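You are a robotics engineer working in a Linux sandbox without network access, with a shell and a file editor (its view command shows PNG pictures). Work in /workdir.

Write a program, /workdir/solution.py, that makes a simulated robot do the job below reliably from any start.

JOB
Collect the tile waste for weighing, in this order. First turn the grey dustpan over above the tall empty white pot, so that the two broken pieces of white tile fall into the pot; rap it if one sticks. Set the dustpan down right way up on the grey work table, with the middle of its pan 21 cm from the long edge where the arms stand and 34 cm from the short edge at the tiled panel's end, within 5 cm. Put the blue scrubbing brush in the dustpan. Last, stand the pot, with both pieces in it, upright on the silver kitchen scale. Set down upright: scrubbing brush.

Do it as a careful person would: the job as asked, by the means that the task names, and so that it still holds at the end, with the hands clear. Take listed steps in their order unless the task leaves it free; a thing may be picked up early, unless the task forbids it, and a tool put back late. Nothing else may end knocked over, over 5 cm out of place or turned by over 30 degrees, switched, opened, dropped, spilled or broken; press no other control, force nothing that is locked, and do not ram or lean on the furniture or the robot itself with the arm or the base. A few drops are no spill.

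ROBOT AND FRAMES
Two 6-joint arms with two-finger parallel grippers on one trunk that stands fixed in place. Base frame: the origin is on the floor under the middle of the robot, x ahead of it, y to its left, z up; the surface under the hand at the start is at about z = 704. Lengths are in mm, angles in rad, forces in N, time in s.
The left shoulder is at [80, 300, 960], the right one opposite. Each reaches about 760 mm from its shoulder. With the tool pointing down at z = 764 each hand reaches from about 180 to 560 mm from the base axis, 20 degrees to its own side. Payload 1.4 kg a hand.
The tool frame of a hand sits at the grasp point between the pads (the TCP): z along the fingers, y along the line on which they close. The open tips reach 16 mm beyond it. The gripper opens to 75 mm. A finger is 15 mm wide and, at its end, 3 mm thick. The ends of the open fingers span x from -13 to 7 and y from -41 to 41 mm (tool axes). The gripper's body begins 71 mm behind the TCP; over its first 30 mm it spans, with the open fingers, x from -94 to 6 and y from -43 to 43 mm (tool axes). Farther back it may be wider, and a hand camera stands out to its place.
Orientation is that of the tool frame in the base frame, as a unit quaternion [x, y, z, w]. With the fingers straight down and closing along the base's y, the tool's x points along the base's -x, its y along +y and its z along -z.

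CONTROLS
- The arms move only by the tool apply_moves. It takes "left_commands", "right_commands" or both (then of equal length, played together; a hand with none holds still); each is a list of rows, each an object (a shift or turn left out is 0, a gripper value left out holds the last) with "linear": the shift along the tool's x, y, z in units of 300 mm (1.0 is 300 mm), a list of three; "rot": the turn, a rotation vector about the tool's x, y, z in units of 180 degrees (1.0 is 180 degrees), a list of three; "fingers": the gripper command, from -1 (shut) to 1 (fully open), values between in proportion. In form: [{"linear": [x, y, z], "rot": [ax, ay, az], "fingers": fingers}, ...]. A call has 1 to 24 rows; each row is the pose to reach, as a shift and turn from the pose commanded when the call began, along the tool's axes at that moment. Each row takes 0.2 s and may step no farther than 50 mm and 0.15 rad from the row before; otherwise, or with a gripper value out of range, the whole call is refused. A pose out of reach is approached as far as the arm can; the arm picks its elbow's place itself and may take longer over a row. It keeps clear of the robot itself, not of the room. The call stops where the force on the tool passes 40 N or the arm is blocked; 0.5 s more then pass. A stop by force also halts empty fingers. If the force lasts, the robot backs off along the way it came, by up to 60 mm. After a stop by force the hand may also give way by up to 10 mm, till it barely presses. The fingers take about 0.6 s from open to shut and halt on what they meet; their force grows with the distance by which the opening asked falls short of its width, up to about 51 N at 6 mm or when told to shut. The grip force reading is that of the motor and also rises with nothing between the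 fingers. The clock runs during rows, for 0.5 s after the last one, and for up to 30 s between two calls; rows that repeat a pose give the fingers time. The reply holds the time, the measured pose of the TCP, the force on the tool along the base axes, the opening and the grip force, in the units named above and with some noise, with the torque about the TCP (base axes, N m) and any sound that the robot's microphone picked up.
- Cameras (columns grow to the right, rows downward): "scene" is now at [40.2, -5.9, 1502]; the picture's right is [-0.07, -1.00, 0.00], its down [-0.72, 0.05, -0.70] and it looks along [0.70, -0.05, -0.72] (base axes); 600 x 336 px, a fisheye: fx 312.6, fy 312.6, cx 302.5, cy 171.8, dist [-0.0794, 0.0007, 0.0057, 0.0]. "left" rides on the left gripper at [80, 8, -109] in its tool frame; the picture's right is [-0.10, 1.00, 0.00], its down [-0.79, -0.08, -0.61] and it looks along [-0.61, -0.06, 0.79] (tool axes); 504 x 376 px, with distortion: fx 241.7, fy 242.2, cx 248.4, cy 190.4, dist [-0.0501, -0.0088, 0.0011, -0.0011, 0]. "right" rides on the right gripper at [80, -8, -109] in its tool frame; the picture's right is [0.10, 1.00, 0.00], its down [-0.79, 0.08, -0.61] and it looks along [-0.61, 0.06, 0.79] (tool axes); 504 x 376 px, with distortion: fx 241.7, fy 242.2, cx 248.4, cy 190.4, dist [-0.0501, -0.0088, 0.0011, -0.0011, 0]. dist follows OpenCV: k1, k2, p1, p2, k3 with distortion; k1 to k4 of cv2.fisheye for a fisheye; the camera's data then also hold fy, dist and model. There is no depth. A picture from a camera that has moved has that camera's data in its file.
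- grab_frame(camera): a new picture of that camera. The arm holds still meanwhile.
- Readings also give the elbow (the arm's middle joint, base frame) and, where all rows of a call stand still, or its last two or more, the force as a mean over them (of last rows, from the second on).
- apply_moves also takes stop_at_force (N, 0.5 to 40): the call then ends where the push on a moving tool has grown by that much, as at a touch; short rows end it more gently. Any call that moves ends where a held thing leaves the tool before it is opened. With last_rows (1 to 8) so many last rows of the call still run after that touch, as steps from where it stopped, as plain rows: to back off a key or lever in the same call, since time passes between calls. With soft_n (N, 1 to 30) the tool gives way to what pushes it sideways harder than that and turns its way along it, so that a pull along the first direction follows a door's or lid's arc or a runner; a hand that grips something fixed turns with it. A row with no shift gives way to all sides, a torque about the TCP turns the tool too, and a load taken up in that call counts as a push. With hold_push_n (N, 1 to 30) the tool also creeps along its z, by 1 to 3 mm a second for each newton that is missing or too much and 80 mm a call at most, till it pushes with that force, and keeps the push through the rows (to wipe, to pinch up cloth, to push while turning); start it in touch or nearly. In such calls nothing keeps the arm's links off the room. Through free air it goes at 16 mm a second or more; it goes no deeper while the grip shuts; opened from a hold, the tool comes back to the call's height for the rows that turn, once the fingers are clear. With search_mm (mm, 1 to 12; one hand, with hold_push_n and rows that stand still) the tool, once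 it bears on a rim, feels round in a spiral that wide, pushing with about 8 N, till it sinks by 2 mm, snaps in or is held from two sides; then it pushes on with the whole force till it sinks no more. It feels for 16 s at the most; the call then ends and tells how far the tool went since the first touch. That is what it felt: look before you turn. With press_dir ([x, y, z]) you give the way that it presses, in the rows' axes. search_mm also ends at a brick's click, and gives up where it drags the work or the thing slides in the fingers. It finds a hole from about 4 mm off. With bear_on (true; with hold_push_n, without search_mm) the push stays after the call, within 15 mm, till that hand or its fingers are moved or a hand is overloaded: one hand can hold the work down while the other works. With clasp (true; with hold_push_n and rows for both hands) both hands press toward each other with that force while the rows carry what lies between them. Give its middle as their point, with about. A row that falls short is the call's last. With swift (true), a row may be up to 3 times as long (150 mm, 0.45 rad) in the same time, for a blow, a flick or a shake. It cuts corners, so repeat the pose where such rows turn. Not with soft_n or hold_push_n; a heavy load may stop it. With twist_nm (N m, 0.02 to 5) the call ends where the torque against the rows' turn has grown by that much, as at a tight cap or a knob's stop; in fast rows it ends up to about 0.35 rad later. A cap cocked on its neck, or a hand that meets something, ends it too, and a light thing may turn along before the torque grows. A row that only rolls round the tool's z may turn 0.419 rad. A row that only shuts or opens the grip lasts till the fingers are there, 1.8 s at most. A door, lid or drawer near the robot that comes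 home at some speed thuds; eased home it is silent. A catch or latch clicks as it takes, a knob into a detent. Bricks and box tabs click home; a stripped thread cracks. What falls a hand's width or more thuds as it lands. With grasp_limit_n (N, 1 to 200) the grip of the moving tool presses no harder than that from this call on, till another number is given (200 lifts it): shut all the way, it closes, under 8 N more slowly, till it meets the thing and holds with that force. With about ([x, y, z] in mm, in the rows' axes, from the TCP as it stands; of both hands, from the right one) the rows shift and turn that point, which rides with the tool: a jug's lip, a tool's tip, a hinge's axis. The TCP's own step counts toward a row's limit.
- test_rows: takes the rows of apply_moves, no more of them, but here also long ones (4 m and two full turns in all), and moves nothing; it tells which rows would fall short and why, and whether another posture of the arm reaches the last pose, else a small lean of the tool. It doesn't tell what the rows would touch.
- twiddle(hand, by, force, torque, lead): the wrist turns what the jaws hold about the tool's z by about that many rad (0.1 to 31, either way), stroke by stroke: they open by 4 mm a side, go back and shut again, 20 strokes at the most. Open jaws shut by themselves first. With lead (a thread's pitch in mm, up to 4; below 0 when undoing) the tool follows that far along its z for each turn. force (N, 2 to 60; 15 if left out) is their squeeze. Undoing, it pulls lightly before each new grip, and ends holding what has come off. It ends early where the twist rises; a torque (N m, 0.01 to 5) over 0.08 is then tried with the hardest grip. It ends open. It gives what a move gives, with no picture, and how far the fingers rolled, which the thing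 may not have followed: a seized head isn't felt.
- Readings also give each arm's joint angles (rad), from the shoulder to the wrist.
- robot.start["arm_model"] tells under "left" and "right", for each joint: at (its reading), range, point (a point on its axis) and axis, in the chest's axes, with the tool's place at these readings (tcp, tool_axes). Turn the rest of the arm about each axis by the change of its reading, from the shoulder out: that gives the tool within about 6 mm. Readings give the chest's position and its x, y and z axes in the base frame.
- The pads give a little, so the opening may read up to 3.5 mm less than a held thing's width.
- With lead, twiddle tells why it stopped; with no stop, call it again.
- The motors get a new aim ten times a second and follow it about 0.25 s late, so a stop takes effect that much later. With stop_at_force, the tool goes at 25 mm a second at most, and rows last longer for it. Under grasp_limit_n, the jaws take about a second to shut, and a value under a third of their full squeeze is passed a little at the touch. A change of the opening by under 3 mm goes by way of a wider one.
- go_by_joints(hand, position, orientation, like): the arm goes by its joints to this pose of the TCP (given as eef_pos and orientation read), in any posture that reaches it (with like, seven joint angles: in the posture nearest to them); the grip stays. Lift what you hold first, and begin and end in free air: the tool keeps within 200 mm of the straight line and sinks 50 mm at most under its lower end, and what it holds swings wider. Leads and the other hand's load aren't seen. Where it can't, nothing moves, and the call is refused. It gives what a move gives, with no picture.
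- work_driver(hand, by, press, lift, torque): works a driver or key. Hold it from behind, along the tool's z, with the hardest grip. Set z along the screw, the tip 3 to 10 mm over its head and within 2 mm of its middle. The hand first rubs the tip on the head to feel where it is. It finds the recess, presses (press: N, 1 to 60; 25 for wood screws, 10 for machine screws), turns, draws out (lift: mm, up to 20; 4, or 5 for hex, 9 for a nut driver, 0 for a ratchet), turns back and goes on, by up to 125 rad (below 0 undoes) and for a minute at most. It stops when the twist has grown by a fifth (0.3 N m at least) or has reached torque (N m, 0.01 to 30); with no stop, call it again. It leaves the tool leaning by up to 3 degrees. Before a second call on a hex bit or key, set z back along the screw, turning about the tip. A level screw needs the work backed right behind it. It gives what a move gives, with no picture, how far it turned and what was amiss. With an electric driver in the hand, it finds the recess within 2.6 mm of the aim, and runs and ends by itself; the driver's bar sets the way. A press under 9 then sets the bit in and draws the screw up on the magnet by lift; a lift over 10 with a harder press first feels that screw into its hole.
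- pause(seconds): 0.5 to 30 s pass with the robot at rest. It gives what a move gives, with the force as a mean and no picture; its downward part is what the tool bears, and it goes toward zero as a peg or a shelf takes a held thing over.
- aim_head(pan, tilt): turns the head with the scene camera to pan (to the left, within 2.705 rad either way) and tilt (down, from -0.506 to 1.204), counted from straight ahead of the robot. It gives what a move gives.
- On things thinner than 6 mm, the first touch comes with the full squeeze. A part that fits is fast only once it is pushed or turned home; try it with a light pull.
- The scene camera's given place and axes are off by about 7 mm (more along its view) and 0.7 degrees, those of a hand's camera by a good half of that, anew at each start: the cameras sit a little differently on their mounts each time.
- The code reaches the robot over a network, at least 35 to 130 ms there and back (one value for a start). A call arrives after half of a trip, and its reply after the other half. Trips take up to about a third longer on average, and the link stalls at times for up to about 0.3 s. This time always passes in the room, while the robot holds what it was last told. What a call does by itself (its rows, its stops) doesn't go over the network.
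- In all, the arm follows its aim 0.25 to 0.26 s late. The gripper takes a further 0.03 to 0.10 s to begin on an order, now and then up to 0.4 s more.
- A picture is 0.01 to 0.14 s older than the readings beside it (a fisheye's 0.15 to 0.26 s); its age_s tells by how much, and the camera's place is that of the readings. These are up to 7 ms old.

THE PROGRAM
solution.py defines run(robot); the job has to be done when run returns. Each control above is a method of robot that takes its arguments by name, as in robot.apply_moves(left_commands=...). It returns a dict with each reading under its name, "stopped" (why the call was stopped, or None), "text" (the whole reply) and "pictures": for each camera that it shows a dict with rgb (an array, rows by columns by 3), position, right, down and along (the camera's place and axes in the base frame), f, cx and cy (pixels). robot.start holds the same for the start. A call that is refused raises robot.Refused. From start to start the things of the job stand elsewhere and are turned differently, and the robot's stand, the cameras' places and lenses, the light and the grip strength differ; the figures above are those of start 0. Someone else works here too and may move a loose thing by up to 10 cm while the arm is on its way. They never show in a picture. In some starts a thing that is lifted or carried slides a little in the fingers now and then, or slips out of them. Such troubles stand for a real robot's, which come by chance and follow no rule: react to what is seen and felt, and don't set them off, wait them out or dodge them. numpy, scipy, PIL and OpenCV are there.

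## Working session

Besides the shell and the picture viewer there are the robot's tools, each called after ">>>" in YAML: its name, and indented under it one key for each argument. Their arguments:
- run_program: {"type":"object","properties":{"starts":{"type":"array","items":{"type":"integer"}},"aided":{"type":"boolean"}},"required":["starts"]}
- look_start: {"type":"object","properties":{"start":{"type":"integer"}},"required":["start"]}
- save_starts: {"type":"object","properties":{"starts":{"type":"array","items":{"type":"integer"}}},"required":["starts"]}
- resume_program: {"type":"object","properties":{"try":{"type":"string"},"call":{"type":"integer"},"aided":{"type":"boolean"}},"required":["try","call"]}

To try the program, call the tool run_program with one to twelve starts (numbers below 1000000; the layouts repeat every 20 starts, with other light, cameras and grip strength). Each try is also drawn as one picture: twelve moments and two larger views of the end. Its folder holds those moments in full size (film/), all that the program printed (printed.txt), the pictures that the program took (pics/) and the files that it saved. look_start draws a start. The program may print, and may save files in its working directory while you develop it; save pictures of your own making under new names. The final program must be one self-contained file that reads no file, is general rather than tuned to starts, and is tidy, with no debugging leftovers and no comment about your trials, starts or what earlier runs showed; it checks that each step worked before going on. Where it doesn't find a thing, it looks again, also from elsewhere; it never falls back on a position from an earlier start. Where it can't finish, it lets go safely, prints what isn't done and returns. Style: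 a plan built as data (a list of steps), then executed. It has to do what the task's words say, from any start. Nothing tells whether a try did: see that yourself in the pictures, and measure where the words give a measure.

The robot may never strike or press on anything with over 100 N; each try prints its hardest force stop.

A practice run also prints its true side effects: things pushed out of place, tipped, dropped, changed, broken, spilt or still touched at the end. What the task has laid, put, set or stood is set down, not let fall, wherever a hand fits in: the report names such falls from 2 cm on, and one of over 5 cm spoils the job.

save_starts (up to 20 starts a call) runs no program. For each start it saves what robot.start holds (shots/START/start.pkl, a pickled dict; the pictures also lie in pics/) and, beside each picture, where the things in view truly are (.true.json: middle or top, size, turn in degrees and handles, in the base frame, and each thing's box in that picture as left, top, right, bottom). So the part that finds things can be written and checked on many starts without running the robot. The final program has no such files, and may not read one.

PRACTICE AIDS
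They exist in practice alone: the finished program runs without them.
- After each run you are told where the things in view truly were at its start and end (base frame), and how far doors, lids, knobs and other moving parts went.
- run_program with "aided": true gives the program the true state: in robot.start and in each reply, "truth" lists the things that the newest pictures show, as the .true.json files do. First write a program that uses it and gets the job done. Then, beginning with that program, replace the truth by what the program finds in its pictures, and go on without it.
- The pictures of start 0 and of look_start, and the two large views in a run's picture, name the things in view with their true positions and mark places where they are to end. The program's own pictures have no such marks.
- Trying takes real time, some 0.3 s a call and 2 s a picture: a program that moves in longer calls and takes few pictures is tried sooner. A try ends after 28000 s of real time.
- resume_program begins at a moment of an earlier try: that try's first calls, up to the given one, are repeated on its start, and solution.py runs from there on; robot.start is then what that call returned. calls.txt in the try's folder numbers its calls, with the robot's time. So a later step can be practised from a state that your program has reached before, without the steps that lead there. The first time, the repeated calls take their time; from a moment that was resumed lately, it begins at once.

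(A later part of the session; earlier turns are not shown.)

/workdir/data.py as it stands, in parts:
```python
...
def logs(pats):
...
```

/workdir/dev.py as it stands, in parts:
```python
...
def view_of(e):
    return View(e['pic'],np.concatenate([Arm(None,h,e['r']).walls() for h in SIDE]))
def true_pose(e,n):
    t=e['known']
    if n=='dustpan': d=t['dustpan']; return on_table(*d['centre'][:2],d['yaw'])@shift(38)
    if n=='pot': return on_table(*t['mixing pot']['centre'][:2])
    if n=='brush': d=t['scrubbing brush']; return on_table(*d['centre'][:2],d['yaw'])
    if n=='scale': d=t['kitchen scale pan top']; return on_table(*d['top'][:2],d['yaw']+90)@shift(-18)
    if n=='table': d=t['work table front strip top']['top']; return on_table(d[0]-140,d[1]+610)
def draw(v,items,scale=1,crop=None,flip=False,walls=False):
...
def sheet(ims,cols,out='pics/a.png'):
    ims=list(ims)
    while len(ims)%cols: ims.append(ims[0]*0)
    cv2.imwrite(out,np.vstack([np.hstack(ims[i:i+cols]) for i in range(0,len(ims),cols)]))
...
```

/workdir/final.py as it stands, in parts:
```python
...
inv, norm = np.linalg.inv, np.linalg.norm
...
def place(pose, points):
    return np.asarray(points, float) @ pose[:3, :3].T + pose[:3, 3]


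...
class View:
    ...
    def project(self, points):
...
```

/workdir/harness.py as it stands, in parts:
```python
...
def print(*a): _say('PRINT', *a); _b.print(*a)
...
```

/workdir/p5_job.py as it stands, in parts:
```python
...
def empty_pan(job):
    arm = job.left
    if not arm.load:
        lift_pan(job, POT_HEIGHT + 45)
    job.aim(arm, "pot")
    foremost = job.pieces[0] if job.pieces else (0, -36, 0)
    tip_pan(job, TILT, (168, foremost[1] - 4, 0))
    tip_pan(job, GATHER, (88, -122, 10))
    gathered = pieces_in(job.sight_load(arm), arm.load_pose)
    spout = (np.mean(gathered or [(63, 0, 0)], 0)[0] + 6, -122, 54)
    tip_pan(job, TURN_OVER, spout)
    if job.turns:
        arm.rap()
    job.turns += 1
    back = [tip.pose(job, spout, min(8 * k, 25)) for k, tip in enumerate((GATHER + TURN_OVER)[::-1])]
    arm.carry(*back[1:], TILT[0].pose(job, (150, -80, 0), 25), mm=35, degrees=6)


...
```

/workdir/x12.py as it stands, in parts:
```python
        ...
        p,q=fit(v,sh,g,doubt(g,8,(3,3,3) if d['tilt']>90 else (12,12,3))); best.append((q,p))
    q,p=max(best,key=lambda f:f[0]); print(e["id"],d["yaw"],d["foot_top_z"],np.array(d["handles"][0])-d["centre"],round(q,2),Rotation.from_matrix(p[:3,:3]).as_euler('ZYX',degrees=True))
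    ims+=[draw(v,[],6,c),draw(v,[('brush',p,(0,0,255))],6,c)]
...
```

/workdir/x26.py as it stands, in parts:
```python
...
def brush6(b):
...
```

>>> run_program:
  starts: [226,227,232,243,230,231,235,236]
  aided: true

```text
start 226: the program ran to its end; ended at 180 s after 99 calls; force stops 0; side effects: none; picture: runs/041_start226/film.png
truly, at the start (base frame, mm): dustpan middle [542.0, 197.0, 736.0], turned 0.0 degrees; mixing pot middle [498.0, -72.0, 769.0], turned 143.0 degrees; broken tile piece middle [650.0, 154.0, 714.0], turned -90.0 degrees; broken tile piece middle [562.0, 162.0, 711.0], turned -90.0 degrees; work table front strip top [480.0, -70.0, 704.0], turned -90.0 degrees; scrubbing brush middle [509.0, 456.0, 746.0], turned 118.0 degrees; dustpan top [580.0, 197.0, 709.0], turned 0.0 degrees; kitchen scale pan top [498.0, -273.0, 722.0], turned -90.0 degrees; kitchen scale tare button middle [394.0, -328.0, 723.0], slid to -0.0 (shut 0.0, open 2.0); kitchen scale middle [480.0, -273.0, 713.0], turned -90.0 degrees; rubber mallet middle [700.0, -183.0, 733.0], turned -87.0 degrees; tiling sponge middle [730.0, 425.0, 727.0]
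truly, at the end (base frame, mm): dustpan middle [520.0, 194.0, 736.0], turned 0.0 degrees; mixing pot middle [510.0, -280.0, 787.0], turned 115.0 degrees; work table front strip top [480.0, -70.0, 704.0], turned -90.0 degrees; scrubbing brush middle [572.0, 191.0, 750.0], turned 89.0 degrees; dustpan top [558.0, 194.0, 709.0], turned 0.0 degrees; lifter lever middle [459.0, -740.0, 766.0], turned to 48.0 degrees (shut 48.0, open 0.0); suction lifter middle [480.0, -740.0, 760.0], turned -90.0 degrees
truly, parts that move: kitchen scale tare button slides from 0 (shut) to 2 (open) mm: -0 at the start, -0 to -0 on the way, -0 at the end; lifter lever turns from 48 (shut) to 0 (open) degrees: 48 at the start, 48 to 48 on the way, 48 at the end
Done.

start 227: the program ran to its end; ended at 192 s after 112 calls; force stops 0; side effects: none; picture: runs/041_start227/film.png
truly, at the start (base frame, mm): dustpan middle [475.0, 100.0, 736.0], turned 0.0 degrees; mixing pot middle [436.0, -132.0, 769.0], turned 167.0 degrees; broken tile piece middle [583.0, 57.0, 714.0], turned -90.0 degrees; broken tile piece middle [495.0, 65.0, 711.0], turned -90.0 degrees; work table front strip top [380.0, -70.0, 704.0], turned -90.0 degrees; scrubbing brush middle [329.0, 386.0, 746.0], turned -167.0 degrees; dustpan top [513.0, 100.0, 709.0], turned 0.0 degrees; kitchen scale pan top [431.0, -370.0, 722.0], turned -90.0 degrees; kitchen scale middle [413.0, -370.0, 713.0], turned -90.0 degrees; kitchen scale tare button middle [327.0, -425.0, 723.0], slid to -0.0 (shut 0.0, open 2.0); rubber mallet middle [633.0, -280.0, 733.0], turned -87.0 degrees; tiling sponge middle [630.0, 425.0, 727.0]; notched spreader middle [600.0, -624.0, 739.0], turned -86.0 degrees
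truly, at the end (base frame, mm): dustpan middle [422.0, 190.0, 736.0], turned -1.0 degrees; mixing pot middle [437.0, -375.0, 787.0], turned 126.0 degrees; broken tile piece middle [443.0, -394.0, 734.0], turned 136.0 degrees; work table front strip top [380.0, -70.0, 704.0], turned -90.0 degrees; scrubbing brush middle [460.0, 197.0, 750.0], turned -91.0 degrees; dustpan top [460.0, 189.0, 709.0], turned -1.0 degrees; lifter lever middle [359.0, -740.0, 766.0], turned to 48.0 degrees (shut 48.0, open 0.0); suction lifter middle [380.0, -740.0, 760.0], turned -90.0 degrees; kitchen scale middle [413.0, -370.0, 713.0], turned -90.0 degrees; notched spreader middle [600.0, -624.0, 739.0], turned -86.0 degrees
truly, parts that move: kitchen scale tare button slides from 0 (shut) to 2 (open) mm: -0 at the start, -0 to -0 on the way, -0 at the end; lifter lever turns from 48 (shut) to 0 (open) degrees: 48 at the start, 48 to 48 on the way, 48 at the end
Done.

start 232: the program ran to its end; ended at 224 s after 131 calls; force stops 0; side effects: none; picture: runs/041_start232/film.png
truly, at the start (base frame, mm): dustpan middle [522.0, 100.0, 736.0], turned 0.0 degrees; mixing pot middle [507.0, -147.0, 769.0], turned 30.0 degrees; broken tile piece middle [630.0, 57.0, 714.0], turned -90.0 degrees; broken tile piece middle [542.0, 65.0, 711.0], turned -90.0 degrees; work table front strip top [430.0, -70.0, 704.0], turned -90.0 degrees; scrubbing brush middle [489.0, 437.0, 746.0], turned 166.0 degrees; dustpan top [560.0, 100.0, 709.0], turned 0.0 degrees; kitchen scale pan top [478.0, -370.0, 722.0], turned -90.0 degrees; kitchen scale middle [460.0, -370.0, 713.0], turned -90.0 degrees; kitchen scale tare button middle [374.0, -425.0, 723.0], slid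 to -0.0 (shut 0.0, open 2.0); rubber mallet middle [680.0, -280.0, 733.0], turned -87.0 degrees; tiling sponge middle [680.0, 425.0, 727.0]; notched spreader middle [650.0, -624.0, 739.0], turned -86.0 degrees
truly, at the end (base frame, mm): dustpan middle [470.0, 195.0, 736.0], turned -1.0 degrees; mixing pot middle [487.0, -376.0, 787.0], turned -5.0 degrees; broken tile piece middle [504.0, -411.0, 749.0], turned -157.0 degrees; work table front strip top [430.0, -70.0, 704.0], turned -90.0 degrees; scrubbing brush middle [512.0, 178.0, 750.0], turned 105.0 degrees; dustpan top [508.0, 195.0, 709.0], turned -1.0 degrees; lifter lever middle [409.0, -740.0, 766.0], turned to 48.0 degrees (shut 48.0, open 0.0); suction lifter middle [430.0, -740.0, 760.0], turned -90.0 degrees; kitchen scale middle [460.0, -370.0, 713.0], turned -90.0 degrees
truly, parts that move: kitchen scale tare button slides from 0 (shut) to 2 (open) mm: -0 at the start, -0 to -0 on the way, -0 at the end; lifter lever turns from 48 (shut) to 0 (open) degrees: 48 at the start, 48 to 48 on the way, 48 at the end
Done.

start 243: the program ran to its end; ended at 224 s after 133 calls; force stops 0; side effects: none; picture: runs/041_start243/film.png
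truly, at the start (base frame, mm): dustpan middle [542.0, 15.0, 736.0], turned 0.0 degrees; mixing pot middle [500.0, -222.0, 769.0], turned 32.0 degrees; broken tile piece middle [650.0, -28.0, 714.0], turned -90.0 degrees; broken tile piece middle [562.0, -20.0, 711.0], turned -90.0 degrees; work table front strip top [480.0, -120.0, 704.0], turned -90.0 degrees; scrubbing brush middle [478.0, 392.0, 746.0], turned -26.0 degrees; dustpan top [580.0, 15.0, 709.0], turned 0.0 degrees; kitchen scale pan top [498.0, -455.0, 722.0], turned -90.0 degrees; kitchen scale middle [480.0, -455.0, 713.0], turned -90.0 degrees; kitchen scale tare button middle [394.0, -510.0, 723.0], slid to -0.0 (shut 0.0, open 2.0); rubber mallet middle [700.0, -365.0, 733.0], turned -87.0 degrees; tiling sponge middle [730.0, 375.0, 727.0]
truly, at the end (base frame, mm): dustpan middle [510.0, 138.0, 736.0], turned -1.0 degrees; mixing pot middle [510.0, -466.0, 787.0], turned -12.0 degrees; work table front strip top [480.0, -120.0, 704.0], turned -90.0 degrees; scrubbing brush middle [561.0, 135.0, 750.0], turned -74.0 degrees; dustpan top [547.0, 137.0, 709.0], turned -1.0 degrees; kitchen scale pan top [498.0, -455.0, 722.0], turned -90.0 degrees; kitchen scale tare button middle [394.0, -510.0, 723.0], slid to -0.0 (shut 0.0, open 2.0); kitchen scale middle [480.0, -455.0, 713.0], turned -90.0 degrees; lifter lever middle [459.0, -790.0, 766.0], turned to 48.0 degrees (shut 48.0, open 0.0); suction lifter middle [480.0, -790.0, 760.0], turned -90.0 degrees
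truly, parts that move: kitchen scale tare button slides from 0 (shut) to 2 (open) mm: -0 at the start, -0 to -0 on the way, -0 at the end; lifter lever turns from 48 (shut) to 0 (open) degrees: 48 at the start, 48 to 48 on the way, 48 at the end
Done.

start 230: the program ran to its end; ended at 221 s after 132 calls; force stops 0; side effects: none; picture: runs/041_start230/film.png
truly, at the start (base frame, mm): dustpan middle [492.0, 84.0, 736.0], turned 0.0 degrees; mixing pot middle [493.0, -184.0, 769.0], turned -103.0 degrees; broken tile piece middle [600.0, 41.0, 714.0], turned -90.0 degrees; broken tile piece middle [512.0, 49.0, 711.0], turned -90.0 degrees; work table front strip top [430.0, -120.0, 704.0], turned -90.0 degrees; scrubbing brush middle [445.0, 402.0, 746.0], turned -156.0 degrees; dustpan top [530.0, 84.0, 709.0], turned 0.0 degrees; kitchen scale pan top [448.0, -386.0, 722.0], turned -90.0 degrees; kitchen scale middle [430.0, -386.0, 713.0], turned -90.0 degrees; kitchen scale tare button middle [344.0, -441.0, 723.0], slid to -0.0 (shut 0.0, open 2.0); rubber mallet middle [650.0, -296.0, 733.0], turned -87.0 degrees; tiling sponge middle [680.0, 375.0, 727.0]
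truly, at the end (base frame, mm): dustpan middle [480.0, 134.0, 736.0], turned 0.0 degrees; mixing pot middle [461.0, -396.0, 787.0], turned -148.0 degrees; work table front strip top [430.0, -120.0, 704.0], turned -90.0 degrees; scrubbing brush middle [520.0, 138.0, 750.0], turned -90.0 degrees; dustpan top [517.0, 134.0, 709.0], turned 0.0 degrees; kitchen scale pan top [448.0, -386.0, 722.0], turned -90.0 degrees; kitchen scale tare button middle [344.0, -441.0, 723.0], slid to -0.0 (shut 0.0, open 2.0); lifter lever middle [409.0, -790.0, 766.0], turned to 48.0 degrees (shut 48.0, open 0.0); kitchen scale middle [430.0, -386.0, 713.0], turned -90.0 degrees; suction lifter middle [430.0, -790.0, 760.0], turned -90.0 degrees
truly, parts that move: kitchen scale tare button slides from 0 (shut) to 2 (open) mm: -0 at the start, -0 to -0 on the way, -0 at the end; lifter lever turns from 48 (shut) to 0 (open) degrees: 48 at the start, 48 to 48 on the way, 48 at the end
Done.

start 231: the program ran to its end; ended at 188 s after 100 calls; force stops 0; side effects: none; picture: runs/041_start231/film.png
truly, at the start (base frame, mm): dustpan middle [492.0, 197.0, 736.0], turned 0.0 degrees; mixing pot middle [478.0, -55.0, 769.0], turned -155.0 degrees; broken tile piece middle [600.0, 154.0, 714.0], turned -90.0 degrees; broken tile piece middle [512.0, 162.0, 711.0], turned -90.0 degrees; work table front strip top [430.0, -20.0, 704.0], turned -90.0 degrees; scrubbing brush middle [388.0, 485.0, 746.0], turned 135.0 degrees; dustpan top [530.0, 197.0, 709.0], turned 0.0 degrees; kitchen scale pan top [448.0, -273.0, 722.0], turned -90.0 degrees; kitchen scale tare button middle [344.0, -328.0, 723.0], slid to -0.0 (shut 0.0, open 2.0); kitchen scale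 middle [430.0, -273.0, 713.0], turned -90.0 degrees; rubber mallet middle [650.0, -183.0, 733.0], turned -87.0 degrees; tiling sponge middle [680.0, 475.0, 727.0]; notched spreader middle [650.0, -574.0, 739.0], turned -86.0 degrees; lifter lever middle [409.0, -690.0, 766.0], turned to 48.0 degrees (shut 48.0, open 0.0); suction lifter middle [430.0, -690.0, 760.0], turned -90.0 degrees
truly, at the end (base frame, mm): dustpan middle [465.0, 244.0, 736.0], turned -1.0 degrees; mixing pot middle [461.0, -276.0, 787.0], turned 168.0 degrees; broken tile piece middle [470.0, -296.0, 734.0], turned 167.0 degrees; work table front strip top [430.0, -20.0, 704.0], turned -90.0 degrees; scrubbing brush middle [503.0, 248.0, 750.0], turned 89.0 degrees; dustpan top [503.0, 244.0, 709.0], turned -1.0 degrees; lifter lever middle [409.0, -690.0, 766.0], turned to 48.0 degrees (shut 48.0, open 0.0); suction lifter middle [430.0, -690.0, 760.0], turned -90.0 degrees; grout float middle [430.0, -870.0, 739.0], turned -98.0 degrees
truly, parts that move: kitchen scale tare button slides from 0 (shut) to 2 (open) mm: -0 at the start, -0 to -0 on the way, -0 at the end; lifter lever turns from 48 (shut) to 0 (open) degrees: 48 at the start, 48 to 48 on the way, 48 at the end
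Done.

start 235: the program ran to its end; ended at 187 s after 101 calls; force stops 0; side effects: none; picture: runs/041_start235/film.png
truly, at the start (base frame, mm): dustpan middle [492.0, 197.0, 736.0], turned 0.0 degrees; mixing pot middle [482.0, -44.0, 769.0], turned 179.0 degrees; broken tile piece middle [600.0, 154.0, 714.0], turned -90.0 degrees; broken tile piece middle [512.0, 162.0, 711.0], turned -90.0 degrees; work table front strip top [430.0, -70.0, 704.0], turned -90.0 degrees; scrubbing brush middle [367.0, 441.0, 746.0], turned -143.0 degrees; dustpan top [530.0, 197.0, 709.0], turned 0.0 degrees; kitchen scale pan top [448.0, -273.0, 722.0], turned -90.0 degrees; kitchen scale tare button middle [344.0, -328.0, 723.0], slid to -0.0 (shut 0.0, open 2.0); kitchen scale middle [430.0, -273.0, 713.0], turned -90.0 degrees; rubber mallet middle [650.0, -183.0, 733.0], turned -87.0 degrees; tiling sponge middle [680.0, 425.0, 727.0]; notched spreader middle [650.0, -624.0, 739.0], turned -86.0 degrees
truly, at the end (base frame, mm): dustpan middle [466.0, 192.0, 736.0], turned -1.0 degrees; mixing pot middle [461.0, -277.0, 787.0], turned 148.0 degrees; work table front strip top [430.0, -70.0, 704.0], turned -90.0 degrees; scrubbing brush middle [501.0, 196.0, 750.0], turned -91.0 degrees; dustpan top [504.0, 192.0, 709.0], turned -1.0 degrees; lifter lever middle [409.0, -740.0, 766.0], turned to 48.0 degrees (shut 48.0, open 0.0); suction lifter middle [430.0, -740.0, 760.0], turned -90.0 degrees; kitchen scale middle [430.0, -273.0, 713.0], turned -90.0 degrees
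truly, parts that move: kitchen scale tare button slides from 0 (shut) to 2 (open) mm: -0 at the start, -0 to -0 on the way, -0 at the end; lifter lever turns from 48 (shut) to 0 (open) degrees: 48 at the start, 48 to 48 on the way, 48 at the end
Done.

start 236: the program ran to its end; ended at 215 s after 119 calls; force stops 0; side effects: none; picture: runs/041_start236/film.png
truly, at the start (base frame, mm): dustpan middle [542.0, 100.0, 736.0], turned 0.0 degrees; mixing pot middle [504.0, -151.0, 769.0], turned 180.0 degrees; broken tile piece middle [650.0, 57.0, 714.0], turned -90.0 degrees; broken tile piece middle [562.0, 65.0, 711.0], turned -90.0 degrees; work table front strip top [430.0, -70.0, 704.0], turned -90.0 degrees; scrubbing brush middle [345.0, 441.0, 746.0], turned 109.0 degrees; dustpan top [580.0, 100.0, 709.0], turned 0.0 degrees; kitchen scale pan top [498.0, -370.0, 722.0], turned -90.0 degrees; kitchen scale middle [480.0, -370.0, 713.0], turned -90.0 degrees; kitchen scale tare button middle [394.0, -425.0, 723.0], slid to -0.0 (shut 0.0, open 2.0); tiling sponge middle [680.0, 425.0, 727.0]; rubber mallet middle [700.0, -280.0, 733.0], turned -87.0 degrees; notched spreader middle [650.0, -624.0, 739.0], turned -86.0 degrees
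truly, at the end (base frame, mm): dustpan middle [460.0, 188.0, 736.0], turned 0.0 degrees; mixing pot middle [507.0, -378.0, 787.0], turned 138.0 degrees; work table front strip top [430.0, -70.0, 704.0], turned -90.0 degrees; scrubbing brush middle [498.0, 190.0, 750.0], turned 89.0 degrees; dustpan top [497.0, 188.0, 709.0], turned 0.0 degrees; kitchen scale pan top [498.0, -370.0, 722.0], turned -90.0 degrees; lifter lever middle [409.0, -740.0, 766.0], turned to 48.0 degrees (shut 48.0, open 0.0); kitchen scale tare button middle [394.0, -425.0, 723.0], slid to -0.0 (shut 0.0, open 2.0); suction lifter middle [430.0, -740.0, 760.0], turned -90.0 degrees; kitchen scale middle [480.0, -370.0, 713.0], turned -90.0 degrees
truly, parts that move: kitchen scale tare button slides from 0 (shut) to 2 (open) mm: -0 at the start, -0 to -0 on the way, -0 at the end; lifter lever turns from 48 (shut) to 0 (open) degrees: 48 at the start, 48 to 48 on the way, 48 at the end
Done.
```

```bash
cd /workdir && python3 x33.py 041; python3 tiltstat.py 041; python3 chk.py 041; cat chk.py
```

```text
041_start226 no thud
041_start227     roll 96-104 pitch 7 cor [68. 52. 42.] d [ 1.  4. -6.] q [61.] thuds [1, 0, 0] tri [13.  7. 11.] 90 potmove [-0. -1.] quad (array([ -5., -12.,  19.]), 30)
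041_start230     roll 97-103 pitch 9 cor [65. 56. 28.] d [-4. -1.  2.] q [62.] thuds [1, 0, 0] tri [-74. -52. 187.] 8 potmove [-1. -2.] quad (array([-12.,   8.,   8.]), 0)
041_start231     roll 95-103 pitch 7 cor [64. 51. 40.] d [8. 4. 1.] q [62.] thuds [1, 0, 0] tri [14.  5. 11.] 90 potmove [-2. -1.] quad (array([-14.,  -7.,   8.]), 0)
041_start232 no thud
041_start235     roll 94-101 pitch 8 cor [56. 39. 36.] d [3. 8. 2.] q [63.] thuds [1, 0, 0] tri [ 4. -0.  8.] 0 potmove [-0. -2.] quad (array([-7.,  1., 15.]), 0)
041_start236     roll 95-102 pitch 7 cor [61. 46. 41.] d [ 4.  6. -2.] q [62.] thuds [1, 0, 0] tri [-78. -34. 200.] 7 potmove [-0. -7.] quad (array([-5., 13., 15.]), 0)
041_start243     roll 97-104 pitch 8 cor [68. 65. 36.] d [ -5.   2. -10.] q [62.] thuds [1, 0, 0] tri [-1.  0.  8.] 180 potmove [ 0. -2.] quad (array([-14.,  -3.,  14.]), 10)
041_start226 level  21 12  17 30  25 r30  52 r52  32 r72  31 r87  24 r96  33 r103  38 r110  42 r118  44
041_start227 level  32 12  29 30  39 r30  69 r52  62 r72  24 r87  19 r96  46 r103  40 r110  44 r118  45
041_start230 level  32 12  18 30  25 r30  72 r52  51 r72  33 r87  33 r96  29 r103  30 r110  48 r118   -
041_start231 level  30 12  29 30  32 r30  72 r52  46 r72  23 r87  27 r96  40 r103  41 r110  40 r118  40
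041_start232 level  27 12  27 30  39 r30  78 r52  48 r72  39 r87  29 r96  38 r103  35 r110  38 r118   -
041_start235 level  29 12  23 30  20 r30  69 r52  48 r72  37 r87  35 r96  35 r103  32 r110  27 r118   -
041_start236 level  34 12  24 30  33 r30  80 r52  51 r72  42 r87  36 r96  42 r103  40 r110  34 r118   -
041_start243 level  36 12  26 30  30 r30  70 r52  47 r72  24 r87  25 r96  43 r103  33 r110  39 r118   -
041_start226 in in pan[ 8. -6.] br[14. -3. 41.]t0 pot[12. -7. 65.] q 0.71 0.53 0.71 0.84 reach 0 | Done.
041_start227 in in pan[ 10. -11.] br[ 0.  8. 41.]t0 pot[ 6. -5. 65.] q 0.7 0.55 0.65 0.84 reach 0 | Done.
041_start230 in in pan[ 17. -16.] br[ 3.  4. 41.]t0 pot[ 13. -10.  65.] q 0.7 0.54 0.6 0.8 reach 1 | Done.
041_start231 in in pan[ 3. -6.] br[ 0.  4. 41.]t0 pot[13. -3. 65.] q 0.68 0.49 0.72 0.83 reach 0 | Done.
041_start232 in in pan[ 8. -5.] br[  4. -17.  41.]t0 pot[ 9. -6. 65.] q 0.72 0.51 0.38 0.9 reach 0 | Done.
041_start235 in in pan[ 4. -8.] br[-3.  4. 41.]t0 pot[13. -4. 65.] q 0.7 0.53 0.3 0.9 reach 0 | Done.
041_start236 in in pan[ -3. -12.] br[ 1.  2. 41.]t0 pot[ 9. -8. 65.] q 0.68 0.57 0.64 0.78 reach 0 | Done.
041_start243 in in pan[ -3. -13.] br[14. -2. 41.]t0 pot[ 12. -11.  65.] q 0.71 0.51 0.25 0.73 reach 1 | Done.
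import pickle,glob,sys,re,numpy as np
np.set_printoptions(precision=0,suppress=True)
for r in sorted(sum([glob.glob('runs/'+p+'*') for p in sys.argv[1:]],[])):
    try: L=pickle.load(open(r+'/log.pkl','rb'))
    except Exception as e: print(r,'no log'); continue
    K={};P={}
    for e in L:
        K.update(e['truth'])
        for n in('tri','quad'):
            if n in e['truth'] and 'mixing pot' in K: P[n]=np.array(K[n]['centre'])-K['mixing pot']['centre']
    txt=open(r+'/full.txt').read()
    tr=[l[6:].replace('Trouble: the ','') for l in txt.split('\n') if l.startswith('PRINT')]
    lows={n:min([float(m) for m in re.findall(r'fit %s q (\S+)'%n,txt)] or [9]) for n in('dustpan','pot','brush','scale')}
    s=r[5:]
    if K:
        g=np.array(K['work table front strip top']['top'])+(70,270,5)
        inp={n:('in' if np.hypot(*p[:2])<60 and p[2]<20 else str(p)) for n,p in P.items()}
        s+=f" {inp.get('tri')} {inp.get('quad')} pan{(K['dustpan top']['top']-g)[:2]} br{np.array(K['scrubbing brush']['centre'])-K['dustpan top']['top']}t{K['scrubbing brush'].get('tilt')} pot{np.array(K['mixing pot']['centre'])-K['kitchen scale pan top']['top']}"
    print(s,'q',*lows.values(),'reach',txt.count('out of reach'),'|',*tr)
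```

```bash
cd /workdir && sed -i 's/0)\[0\] + 6, -122, 54)/0)[0] + 4, -122, 54)/' p5_job.py; for s in 232 235 243; do grep -A1 "brush" runs/041_start$s/full.txt | grep "fit brush\|find brush\|fit dustpan" | cut -c1-150 | tail -12; echo; done; cat x32.py x26.py | head -70
```

```text
    fit dustpan q 0.77 sh 0.91 [525.6 192.6 741.3] [0.4 -0.8 -0.8] moved [8.3 4.5 -0.8] 1.0
    find brush (array([505.2, 439.5, 703.8]), 166) [0.83, 0.82, 0.66, 0.62, 0.61]
    fit brush q 0.78 sh 0.75 [513.4 444.9 699.2] [163.6 3 -2 ] moved [8.2 5.4 -4.5] 4.5
    fit brush q 0.71 sh 0.78 [510 445.7 701.5] [163.4 3.6 -2.8] moved [-3.4 0.8 2.3] 1.0
    fit brush q 0.53 sh 0.90 [508.7 444 701.7] [162.9 4.9 -3.1] moved [-1.3 -1.7 0.2] 1.4
    fit brush q 0.60 sh 0.82 [505.3 445.3 702.1] [162.7 7.5 -3.3] moved [-4.7 -0.4 0.5] 4.0
    fit brush q 0.38 sh 0.78 [507.1 441.5 704.5] [-23.1 -1.8 -0.9] moved [-2.9 -4.2 3 ] 7.8
    fit brush q 0.57 sh 0.46 [531.2 202.7 782.1] [102.3 0.9 -7.4] moved [-1.8 4.3 0.5] 1.2
    fit brush q 0.72 sh 0.00 [528.8 213.4 783.6] [102 0.9 -7.6] moved [-4.2 15.1 2 ] 1.3
    fit dustpan q 0.73 sh 0.51 [523.1 169.2 699.6] [-1.8 -10.9 -2.5] moved [-6.8 -31 -2.4] 7.1
    find brush (array([525 , 176.3, 707.6]), 105) [0.82, 0.81, 0.66, 0.65, 0.6]
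    find brush (array([527.2, 176.9, 704.7]), 106) [0.82, 0.82, 0.68, 0.62, 0.6]

    fit dustpan q 0.82 sh 0.89 [486.8 195.9 903.3] [0.4 1.4 -1.1] moved [1.3 4.8 -0.3] 0.4
    fit dustpan q 0.75 sh 0.81 [508.4 196.3 737.2] [0.8 -0.1 0.5] moved [1.2 1.6 -1.7] 0.7
    find brush (array([364.2, 443.6, 702.2]), -142) [0.74, 0.73, 0.6, 0.53, 0.48]
    fit brush q 0.73 sh 0.92 [357.3 446.4 704.1] [-142.8 -1 -2.5] moved [-6.9 2.8 1.9] 2.7
    fit brush q 0.69 sh 0.97 [358.5 444 704.9] [-143.3 -0.7 -3.3] moved [1.3 -2.4 0.8] 1.0
    fit brush q 0.59 sh 0.94 [358 442.3 701.8] [-143.4 -1 -3.7] moved [-0.6 -1.7 -3.1] 0.5
    fit brush q 0.59 sh 0.95 [358 442.6 702.3] [-143.3 -0.5 -4.1] moved [-0.5 -1.4 -2.6] 0.9
    fit brush q 0.30 sh 0.84 [350.1 437.2 704.9] [31.9 14.3 4.5] moved [-8.5 -6.9 0.1] 14.5
    fit brush q 0.70 sh 0.51 [502.4 197.2 780.1] [-91.1 3.5 -3.8] moved [-1.8 -0.1 1.8] 1.6
    fit dustpan q 0.72 sh 0.57 [499.9 200.5 695.8] [-0.7 -5.2 1.7] moved [7.2 5.2 -7.3] 8.2
    find brush (array([504.9, 198.4, 704.2]), -92) [0.81, 0.81, 0.65, 0.64, 0.59]
    find brush (array([505.1, 197.2, 704.5]), -92) [0.81, 0.8, 0.67, 0.66, 0.57]

    fit dustpan q 0.76 sh 0.78 [578.8 143.3 742.8] [0.9 -0.3 -0.4] moved [6.3 6.2 -0.8] 0.9
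    find brush (array([501.8, 395.6, 703.3]), -27) [0.81, 0.81, 0.65, 0.63, 0.61]
    fit brush q 0.77 sh 0.65 [495.4 407.4 709.3] [-29.4 1 6.8] moved [-6.4 11.8 6 ] 7.2
    fit brush q 0.73 sh 0.78 [494.6 402.5 712.1] [-29.3 1.8 6.3] moved [-0.7 -4.9 2.8] 0.9
    fit brush q 0.58 sh 0.89 [488.2 400.3 712.1] [-28.9 1.7 6.3] moved [-6.5 -2.2 0 ] 0.4
    fit brush q 0.65 sh 0.89 [490.1 401.6 709.8] [-28.8 0.4 8.9] moved [-4.6 -0.9 -2.3] 2.9
    fit brush q 0.25 sh 0.97 [502.8 396.2 708.4] [156.2 10.7 -9.5] moved [8.2 -6.3 -3.7] 14.1
    fit brush q 0.64 sh 0.93 [490.5 400.2 711.1] [-29 0.5 7.7] moved [2.3 -0.1 -1 ] 1.8
    fit brush q 0.71 sh 0.55 [567.5 149 791.4] [-76.1 4.5 5.3] moved [1.1 -1.3 1.9] 1.9
    fit dustpan q 0.75 sh 0.48 [565.5 129 710 ] [-3.9 -4.8 2 ] moved [6.5 -26.7 1 ] 5.6
    find brush (array([582 , 136 , 707.6]), -74) [0.74, 0.73, 0.68, 0.66, 0.56]
    find brush (array([583.1, 136.2, 705.9]), -76) [0.71, 0.7, 0.68, 0.66, 0.56]

from x26 import *
from multiprocessing import Pool
def propped(view,shape,pose):
    middle=place(pose,(0,0,50)); ray=view.eye-middle; out=[]
    for yaw,end in product((0,180),(-1,1)):
        g=shift(*(middle+ray/ray[2]*27))@turn(yaw_of(pose)+yaw,22*end)@shift(z=-50)
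        out.append(fit(view,shape,g,doubt(g,(5,5,2),(0,0,11))+doubt(g,0,(3.5,3.5,0),place(g,(75*end,0,0)))))
    return out
def job(e):
    v=view_of(e); v.eye=e.get('eye',v.eye); sh=SHAPES['brush']; th=THINGS['brush']
    T=brush6(e['truth']['scrubbing brush'])
    gs=candidates(v,sh,th.xs,th.ys,th.yaws); gs+=[gs[0]@turn(180)]
    fs=[fit(v,sh,g,doubt(g,(6,6,2),(.4,.4,3))) for g in gs]
    P,q=max(fs,key=lambda f:f[1])
    alt=propped(v,sh,P)
    A,a=max(alt,key=lambda f:f[1])
    eu=lambda T:Rotation.from_matrix(T[:3,:3]).as_euler('ZYX',degrees=True).round()
    h=lambda X:(place(X,(-10,0,71))-place(T,(-10,0,71))).round()
    return f"{e['id']} true {eu(T)} up {q:.2f} {eu(P)[0]} {h(P)} lean {a:.2f} {eu(A)} {h(A)} gain {a-q:.2f}",tilt_of(T),a-q
es=[];seen=set()
for e in logs(['029*','03*']):
    b=e['truth'].get('scrubbing brush')
    if b and b['tilt']<60 and e['cam']=='scene' and 'survey' in e['tag']:
        key=(e['id'].split(':')[0],tuple(np.round(np.array(b['centre'])/10)))
        if key in seen: continue
        seen.add(key); es.append(e)
with Pool(8) as p: R=p.map(job,es)
for s,t,g in R:
    if t>6 or g>0.02: print(s)
print(len(R),np.percentile([g for s,t,g in R if t<6],[0,50,90,99,100])*100)
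from dev import *
def brush6(b):
    c=np.array(b['centre']); h=np.array(b['handles'][0])
    best=None
    for roll in(1,-1):
        g=shift(*c)@turn(b['yaw'],0,roll*b['tilt'])@shift(z=-42); k=np.array([1,1,1,.01,.01,.01])
        def res(x):
            T=twisted(g,x*k); return np.r_[place(T,(0,0,42))-c,place(T,(-10,0,76))-h,tilt_of(T)-b['tilt'],(yaw_of(T)-b['yaw']+180)%360-180]
        r=least_squares(res,np.full(6,.01))
        if best is None or r.cost<best[0]: best=(r.cost,twisted(g,r.x*k))
    return best[1]
if __name__=='__main__':
    ims=[];seen=set()
    for e in logs(['029*','031*','032_start170']):
        b=e['truth'].get('scrubbing brush')
        key=e['id'].split(':')[0]
        if b and b['tilt']>50 and e['cam']=='scene' and key not in seen:
            seen.add(key); v=view_of(e); u=v.project(np.array(b['centre'],float)); u=np.maximum(u,50).round()
            T=brush6(b)
            im=draw(v,[],3.5,(u[0]-50,u[1]-50,u[0]+50,u[1]+50)); cv2.putText(im,e['id'],(5,15),0,.5,(0,255,0)); ims.append(im)
    sheet(ims,4)
```

```bash
cd /workdir && cat > x37.py <<'E'
from x26 import *
seen=set(); ims=[]
for e in logs(['02*','03*','04*']):
    b=e['truth'].get('scrubbing brush')
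    if not b or e['cam']!='scene' or 'survey' not in e['tag']: continue
    if b['tilt']>50 or (b['centre'][2]>780 and b['tilt']<12):
        key=(e['id'].split(':')[0],tuple(np.round(np.array(b['centre'])/10)))
        if key in seen: continue
        seen.add(key); T=brush6(b)
        print(e['id'],b['centre'],b['handles'],b['tilt'],b['yaw'],b.get('foot_top_z'),Rotation.from_matrix(T[:3,:3]).as_euler('ZYX',degrees=True),T[:3,3], 'in pan',place(inv(true_pose(e,'dustpan')),b['centre']).round())
        v=view_of(e); u=np.maximum(v.project(np.array(b['centre'],float)),50).round()
        im=draw(v,[],3,(u[0]-50,u[1]-50,u[0]+50,u[1]+50)); cv2.putText(im,e['id'],(5,15),0,.5,(0,255,0)); ims.append(im)
sheet(ims,5)
E
python3 x37.py
```

```text
029_start13:10 [669.0, 295.0, 730.0] [[698.0, 312.0, 720.0]] 106 136.0 [683.0, 777.0] [136.   -4.6 106. ] [641.5 265.3 741.6] in pan [106. 190.  26.]
029_start15:15 [427.0, 441.0, 730.0] [[426.0, 474.0, 720.0]] 106 -162.0 [683.0, 777.0] [-162.1   -4.1  106.1] [440.3 402.4 741.7] in pan [-94. 236.  26.]
029_start19:10 [404.0, 285.0, 730.0] [[417.0, 254.0, 720.0]] 106 -173.0 [683.0, 777.0] [-173.    -4.4 -106. ] [399.9 325.3 741.6] in pan [-32. 168.  26.]
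029_start2:10 [368.0, 321.0, 730.0] [[364.0, 288.0, 720.0]] 106 10.0 [683.0, 777.0] [  9.9  -2.8 106.1] [360.4 361.1 741.6] in pan [-99. 163.  26.]
029_start8:11 [675.0, 258.0, 730.0] [[699.0, 280.0, 720.0]] 106 148.0 [683.0, 777.0] [148.   -5.7 106.1] [654.1 222.7 741.8] in pan [139. 200.  26.]
031_start143:27 [488.0, 302.0, 747.0] [[473.0, 274.0, 761.0]] 62 -8.0 [695.0, 798.0] [-7.9 -5.9 62. ] [495.4 338.5 727. ] in pan [-78. 162.  43.]
031_start144:18 [567.0, 403.0, 730.0] [[565.0, 435.0, 718.0]] 111 -14.0 [684.0, 776.0] [ -14.    -0.5 -111. ] [557.4 364.4 745.2] in pan [110. 162.  26.]
031_start147:19 [280.0, 368.0, 730.0] [[256.0, 391.0, 720.0]] 106 -119.0 [683.0, 777.0] [-118.9   -6.3  106. ] [316.1 349.3 741.7] in pan [-177.  176.   26.]
031_start150:30 [385.0, 367.0, 730.0] [[373.0, 398.0, 720.0]] 106 -144.0 [683.0, 777.0] [-143.9   -6.2  106. ] [409.8 334.8 741.7] in pan [-120.  229.   26.]
031_start152:27 [601.0, 353.0, 731.0] [[625.0, 374.0, 717.0]] 114 148.0 [685.0, 776.0] [148.   -2.5 114. ] [581.1 319.9 748.2] in pan [ 92. 164.  27.]
032_start170:24 [582.0, 379.0, 730.0] [[593.0, 411.0, 720.0]] 106 -34.0 [683.0, 777.0] [ -34.1   -5.4 -106. ] [558.6 346.1 741.7] in pan [ 70. 240.  26.]
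037_start184:19 [472.0, 442.0, 730.0] [[504.0, 437.0, 720.0]] 106 -115.0 [683.0, 777.0] [-114.9   -4.8 -106.1] [435.1 460.1 741.7] in pan [ 16. 212.  26.]
037_start190:24 [578.0, 386.0, 730.0] [[588.0, 417.0, 720.0]] 106 -32.0 [683.0, 777.0] [ -32.1   -8.  -106.1] [555.2 352.  741.9] in pan [ 71. 245.  26.]
038_start150:24 [524.0, 332.0, 730.0] [[541.0, 304.0, 720.0]] 106 -165.0 [683.0, 777.0] [-164.9   -4.3 -106.1] [514.1 371.8 741.7] in pan [ 13. 190.  26.]
038_start200:19 [407.0, 337.0, 794.0] [[407.0, 346.0, 827.0]] 0 -90.0 [752.0, 836.0] [-90.    0.2   0. ] [407.  336.7 751.5] in pan [-54.  94.  90.]
038_start202:23 [364.0, 389.0, 730.0] [[339.0, 368.0, 720.0]] 106 -35.0 [683.0, 777.0] [-35.   -6.5 106.1] [386.6 423.2 741.8] in pan [-90. 203.  26.]
038_start203:26 [500.0, 226.0, 794.0] [[500.0, 236.0, 827.0]] 0 -91.0 [752.0, 836.0] [-91.   -0.1   0. ] [500.  225.9 751.5] in pan [-55.  87.  90.]
040_start211:18 [533.0, 448.0, 730.0] [[559.0, 428.0, 720.0]] 106 67.0 [683.0, 777.0] [ 67.1  -7.  106.1] [494.9 462.8 741.8] in pan [ 18. 204.  26.]
040_start211:32 [542.0, 449.0, 730.0] [[567.0, 428.0, 720.0]] 106 65.0 [683.0, 777.0] [ 65.   -6.4 106.1] [504.4 465.3 741.8] in pan [ 27. 205.  26.]
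```

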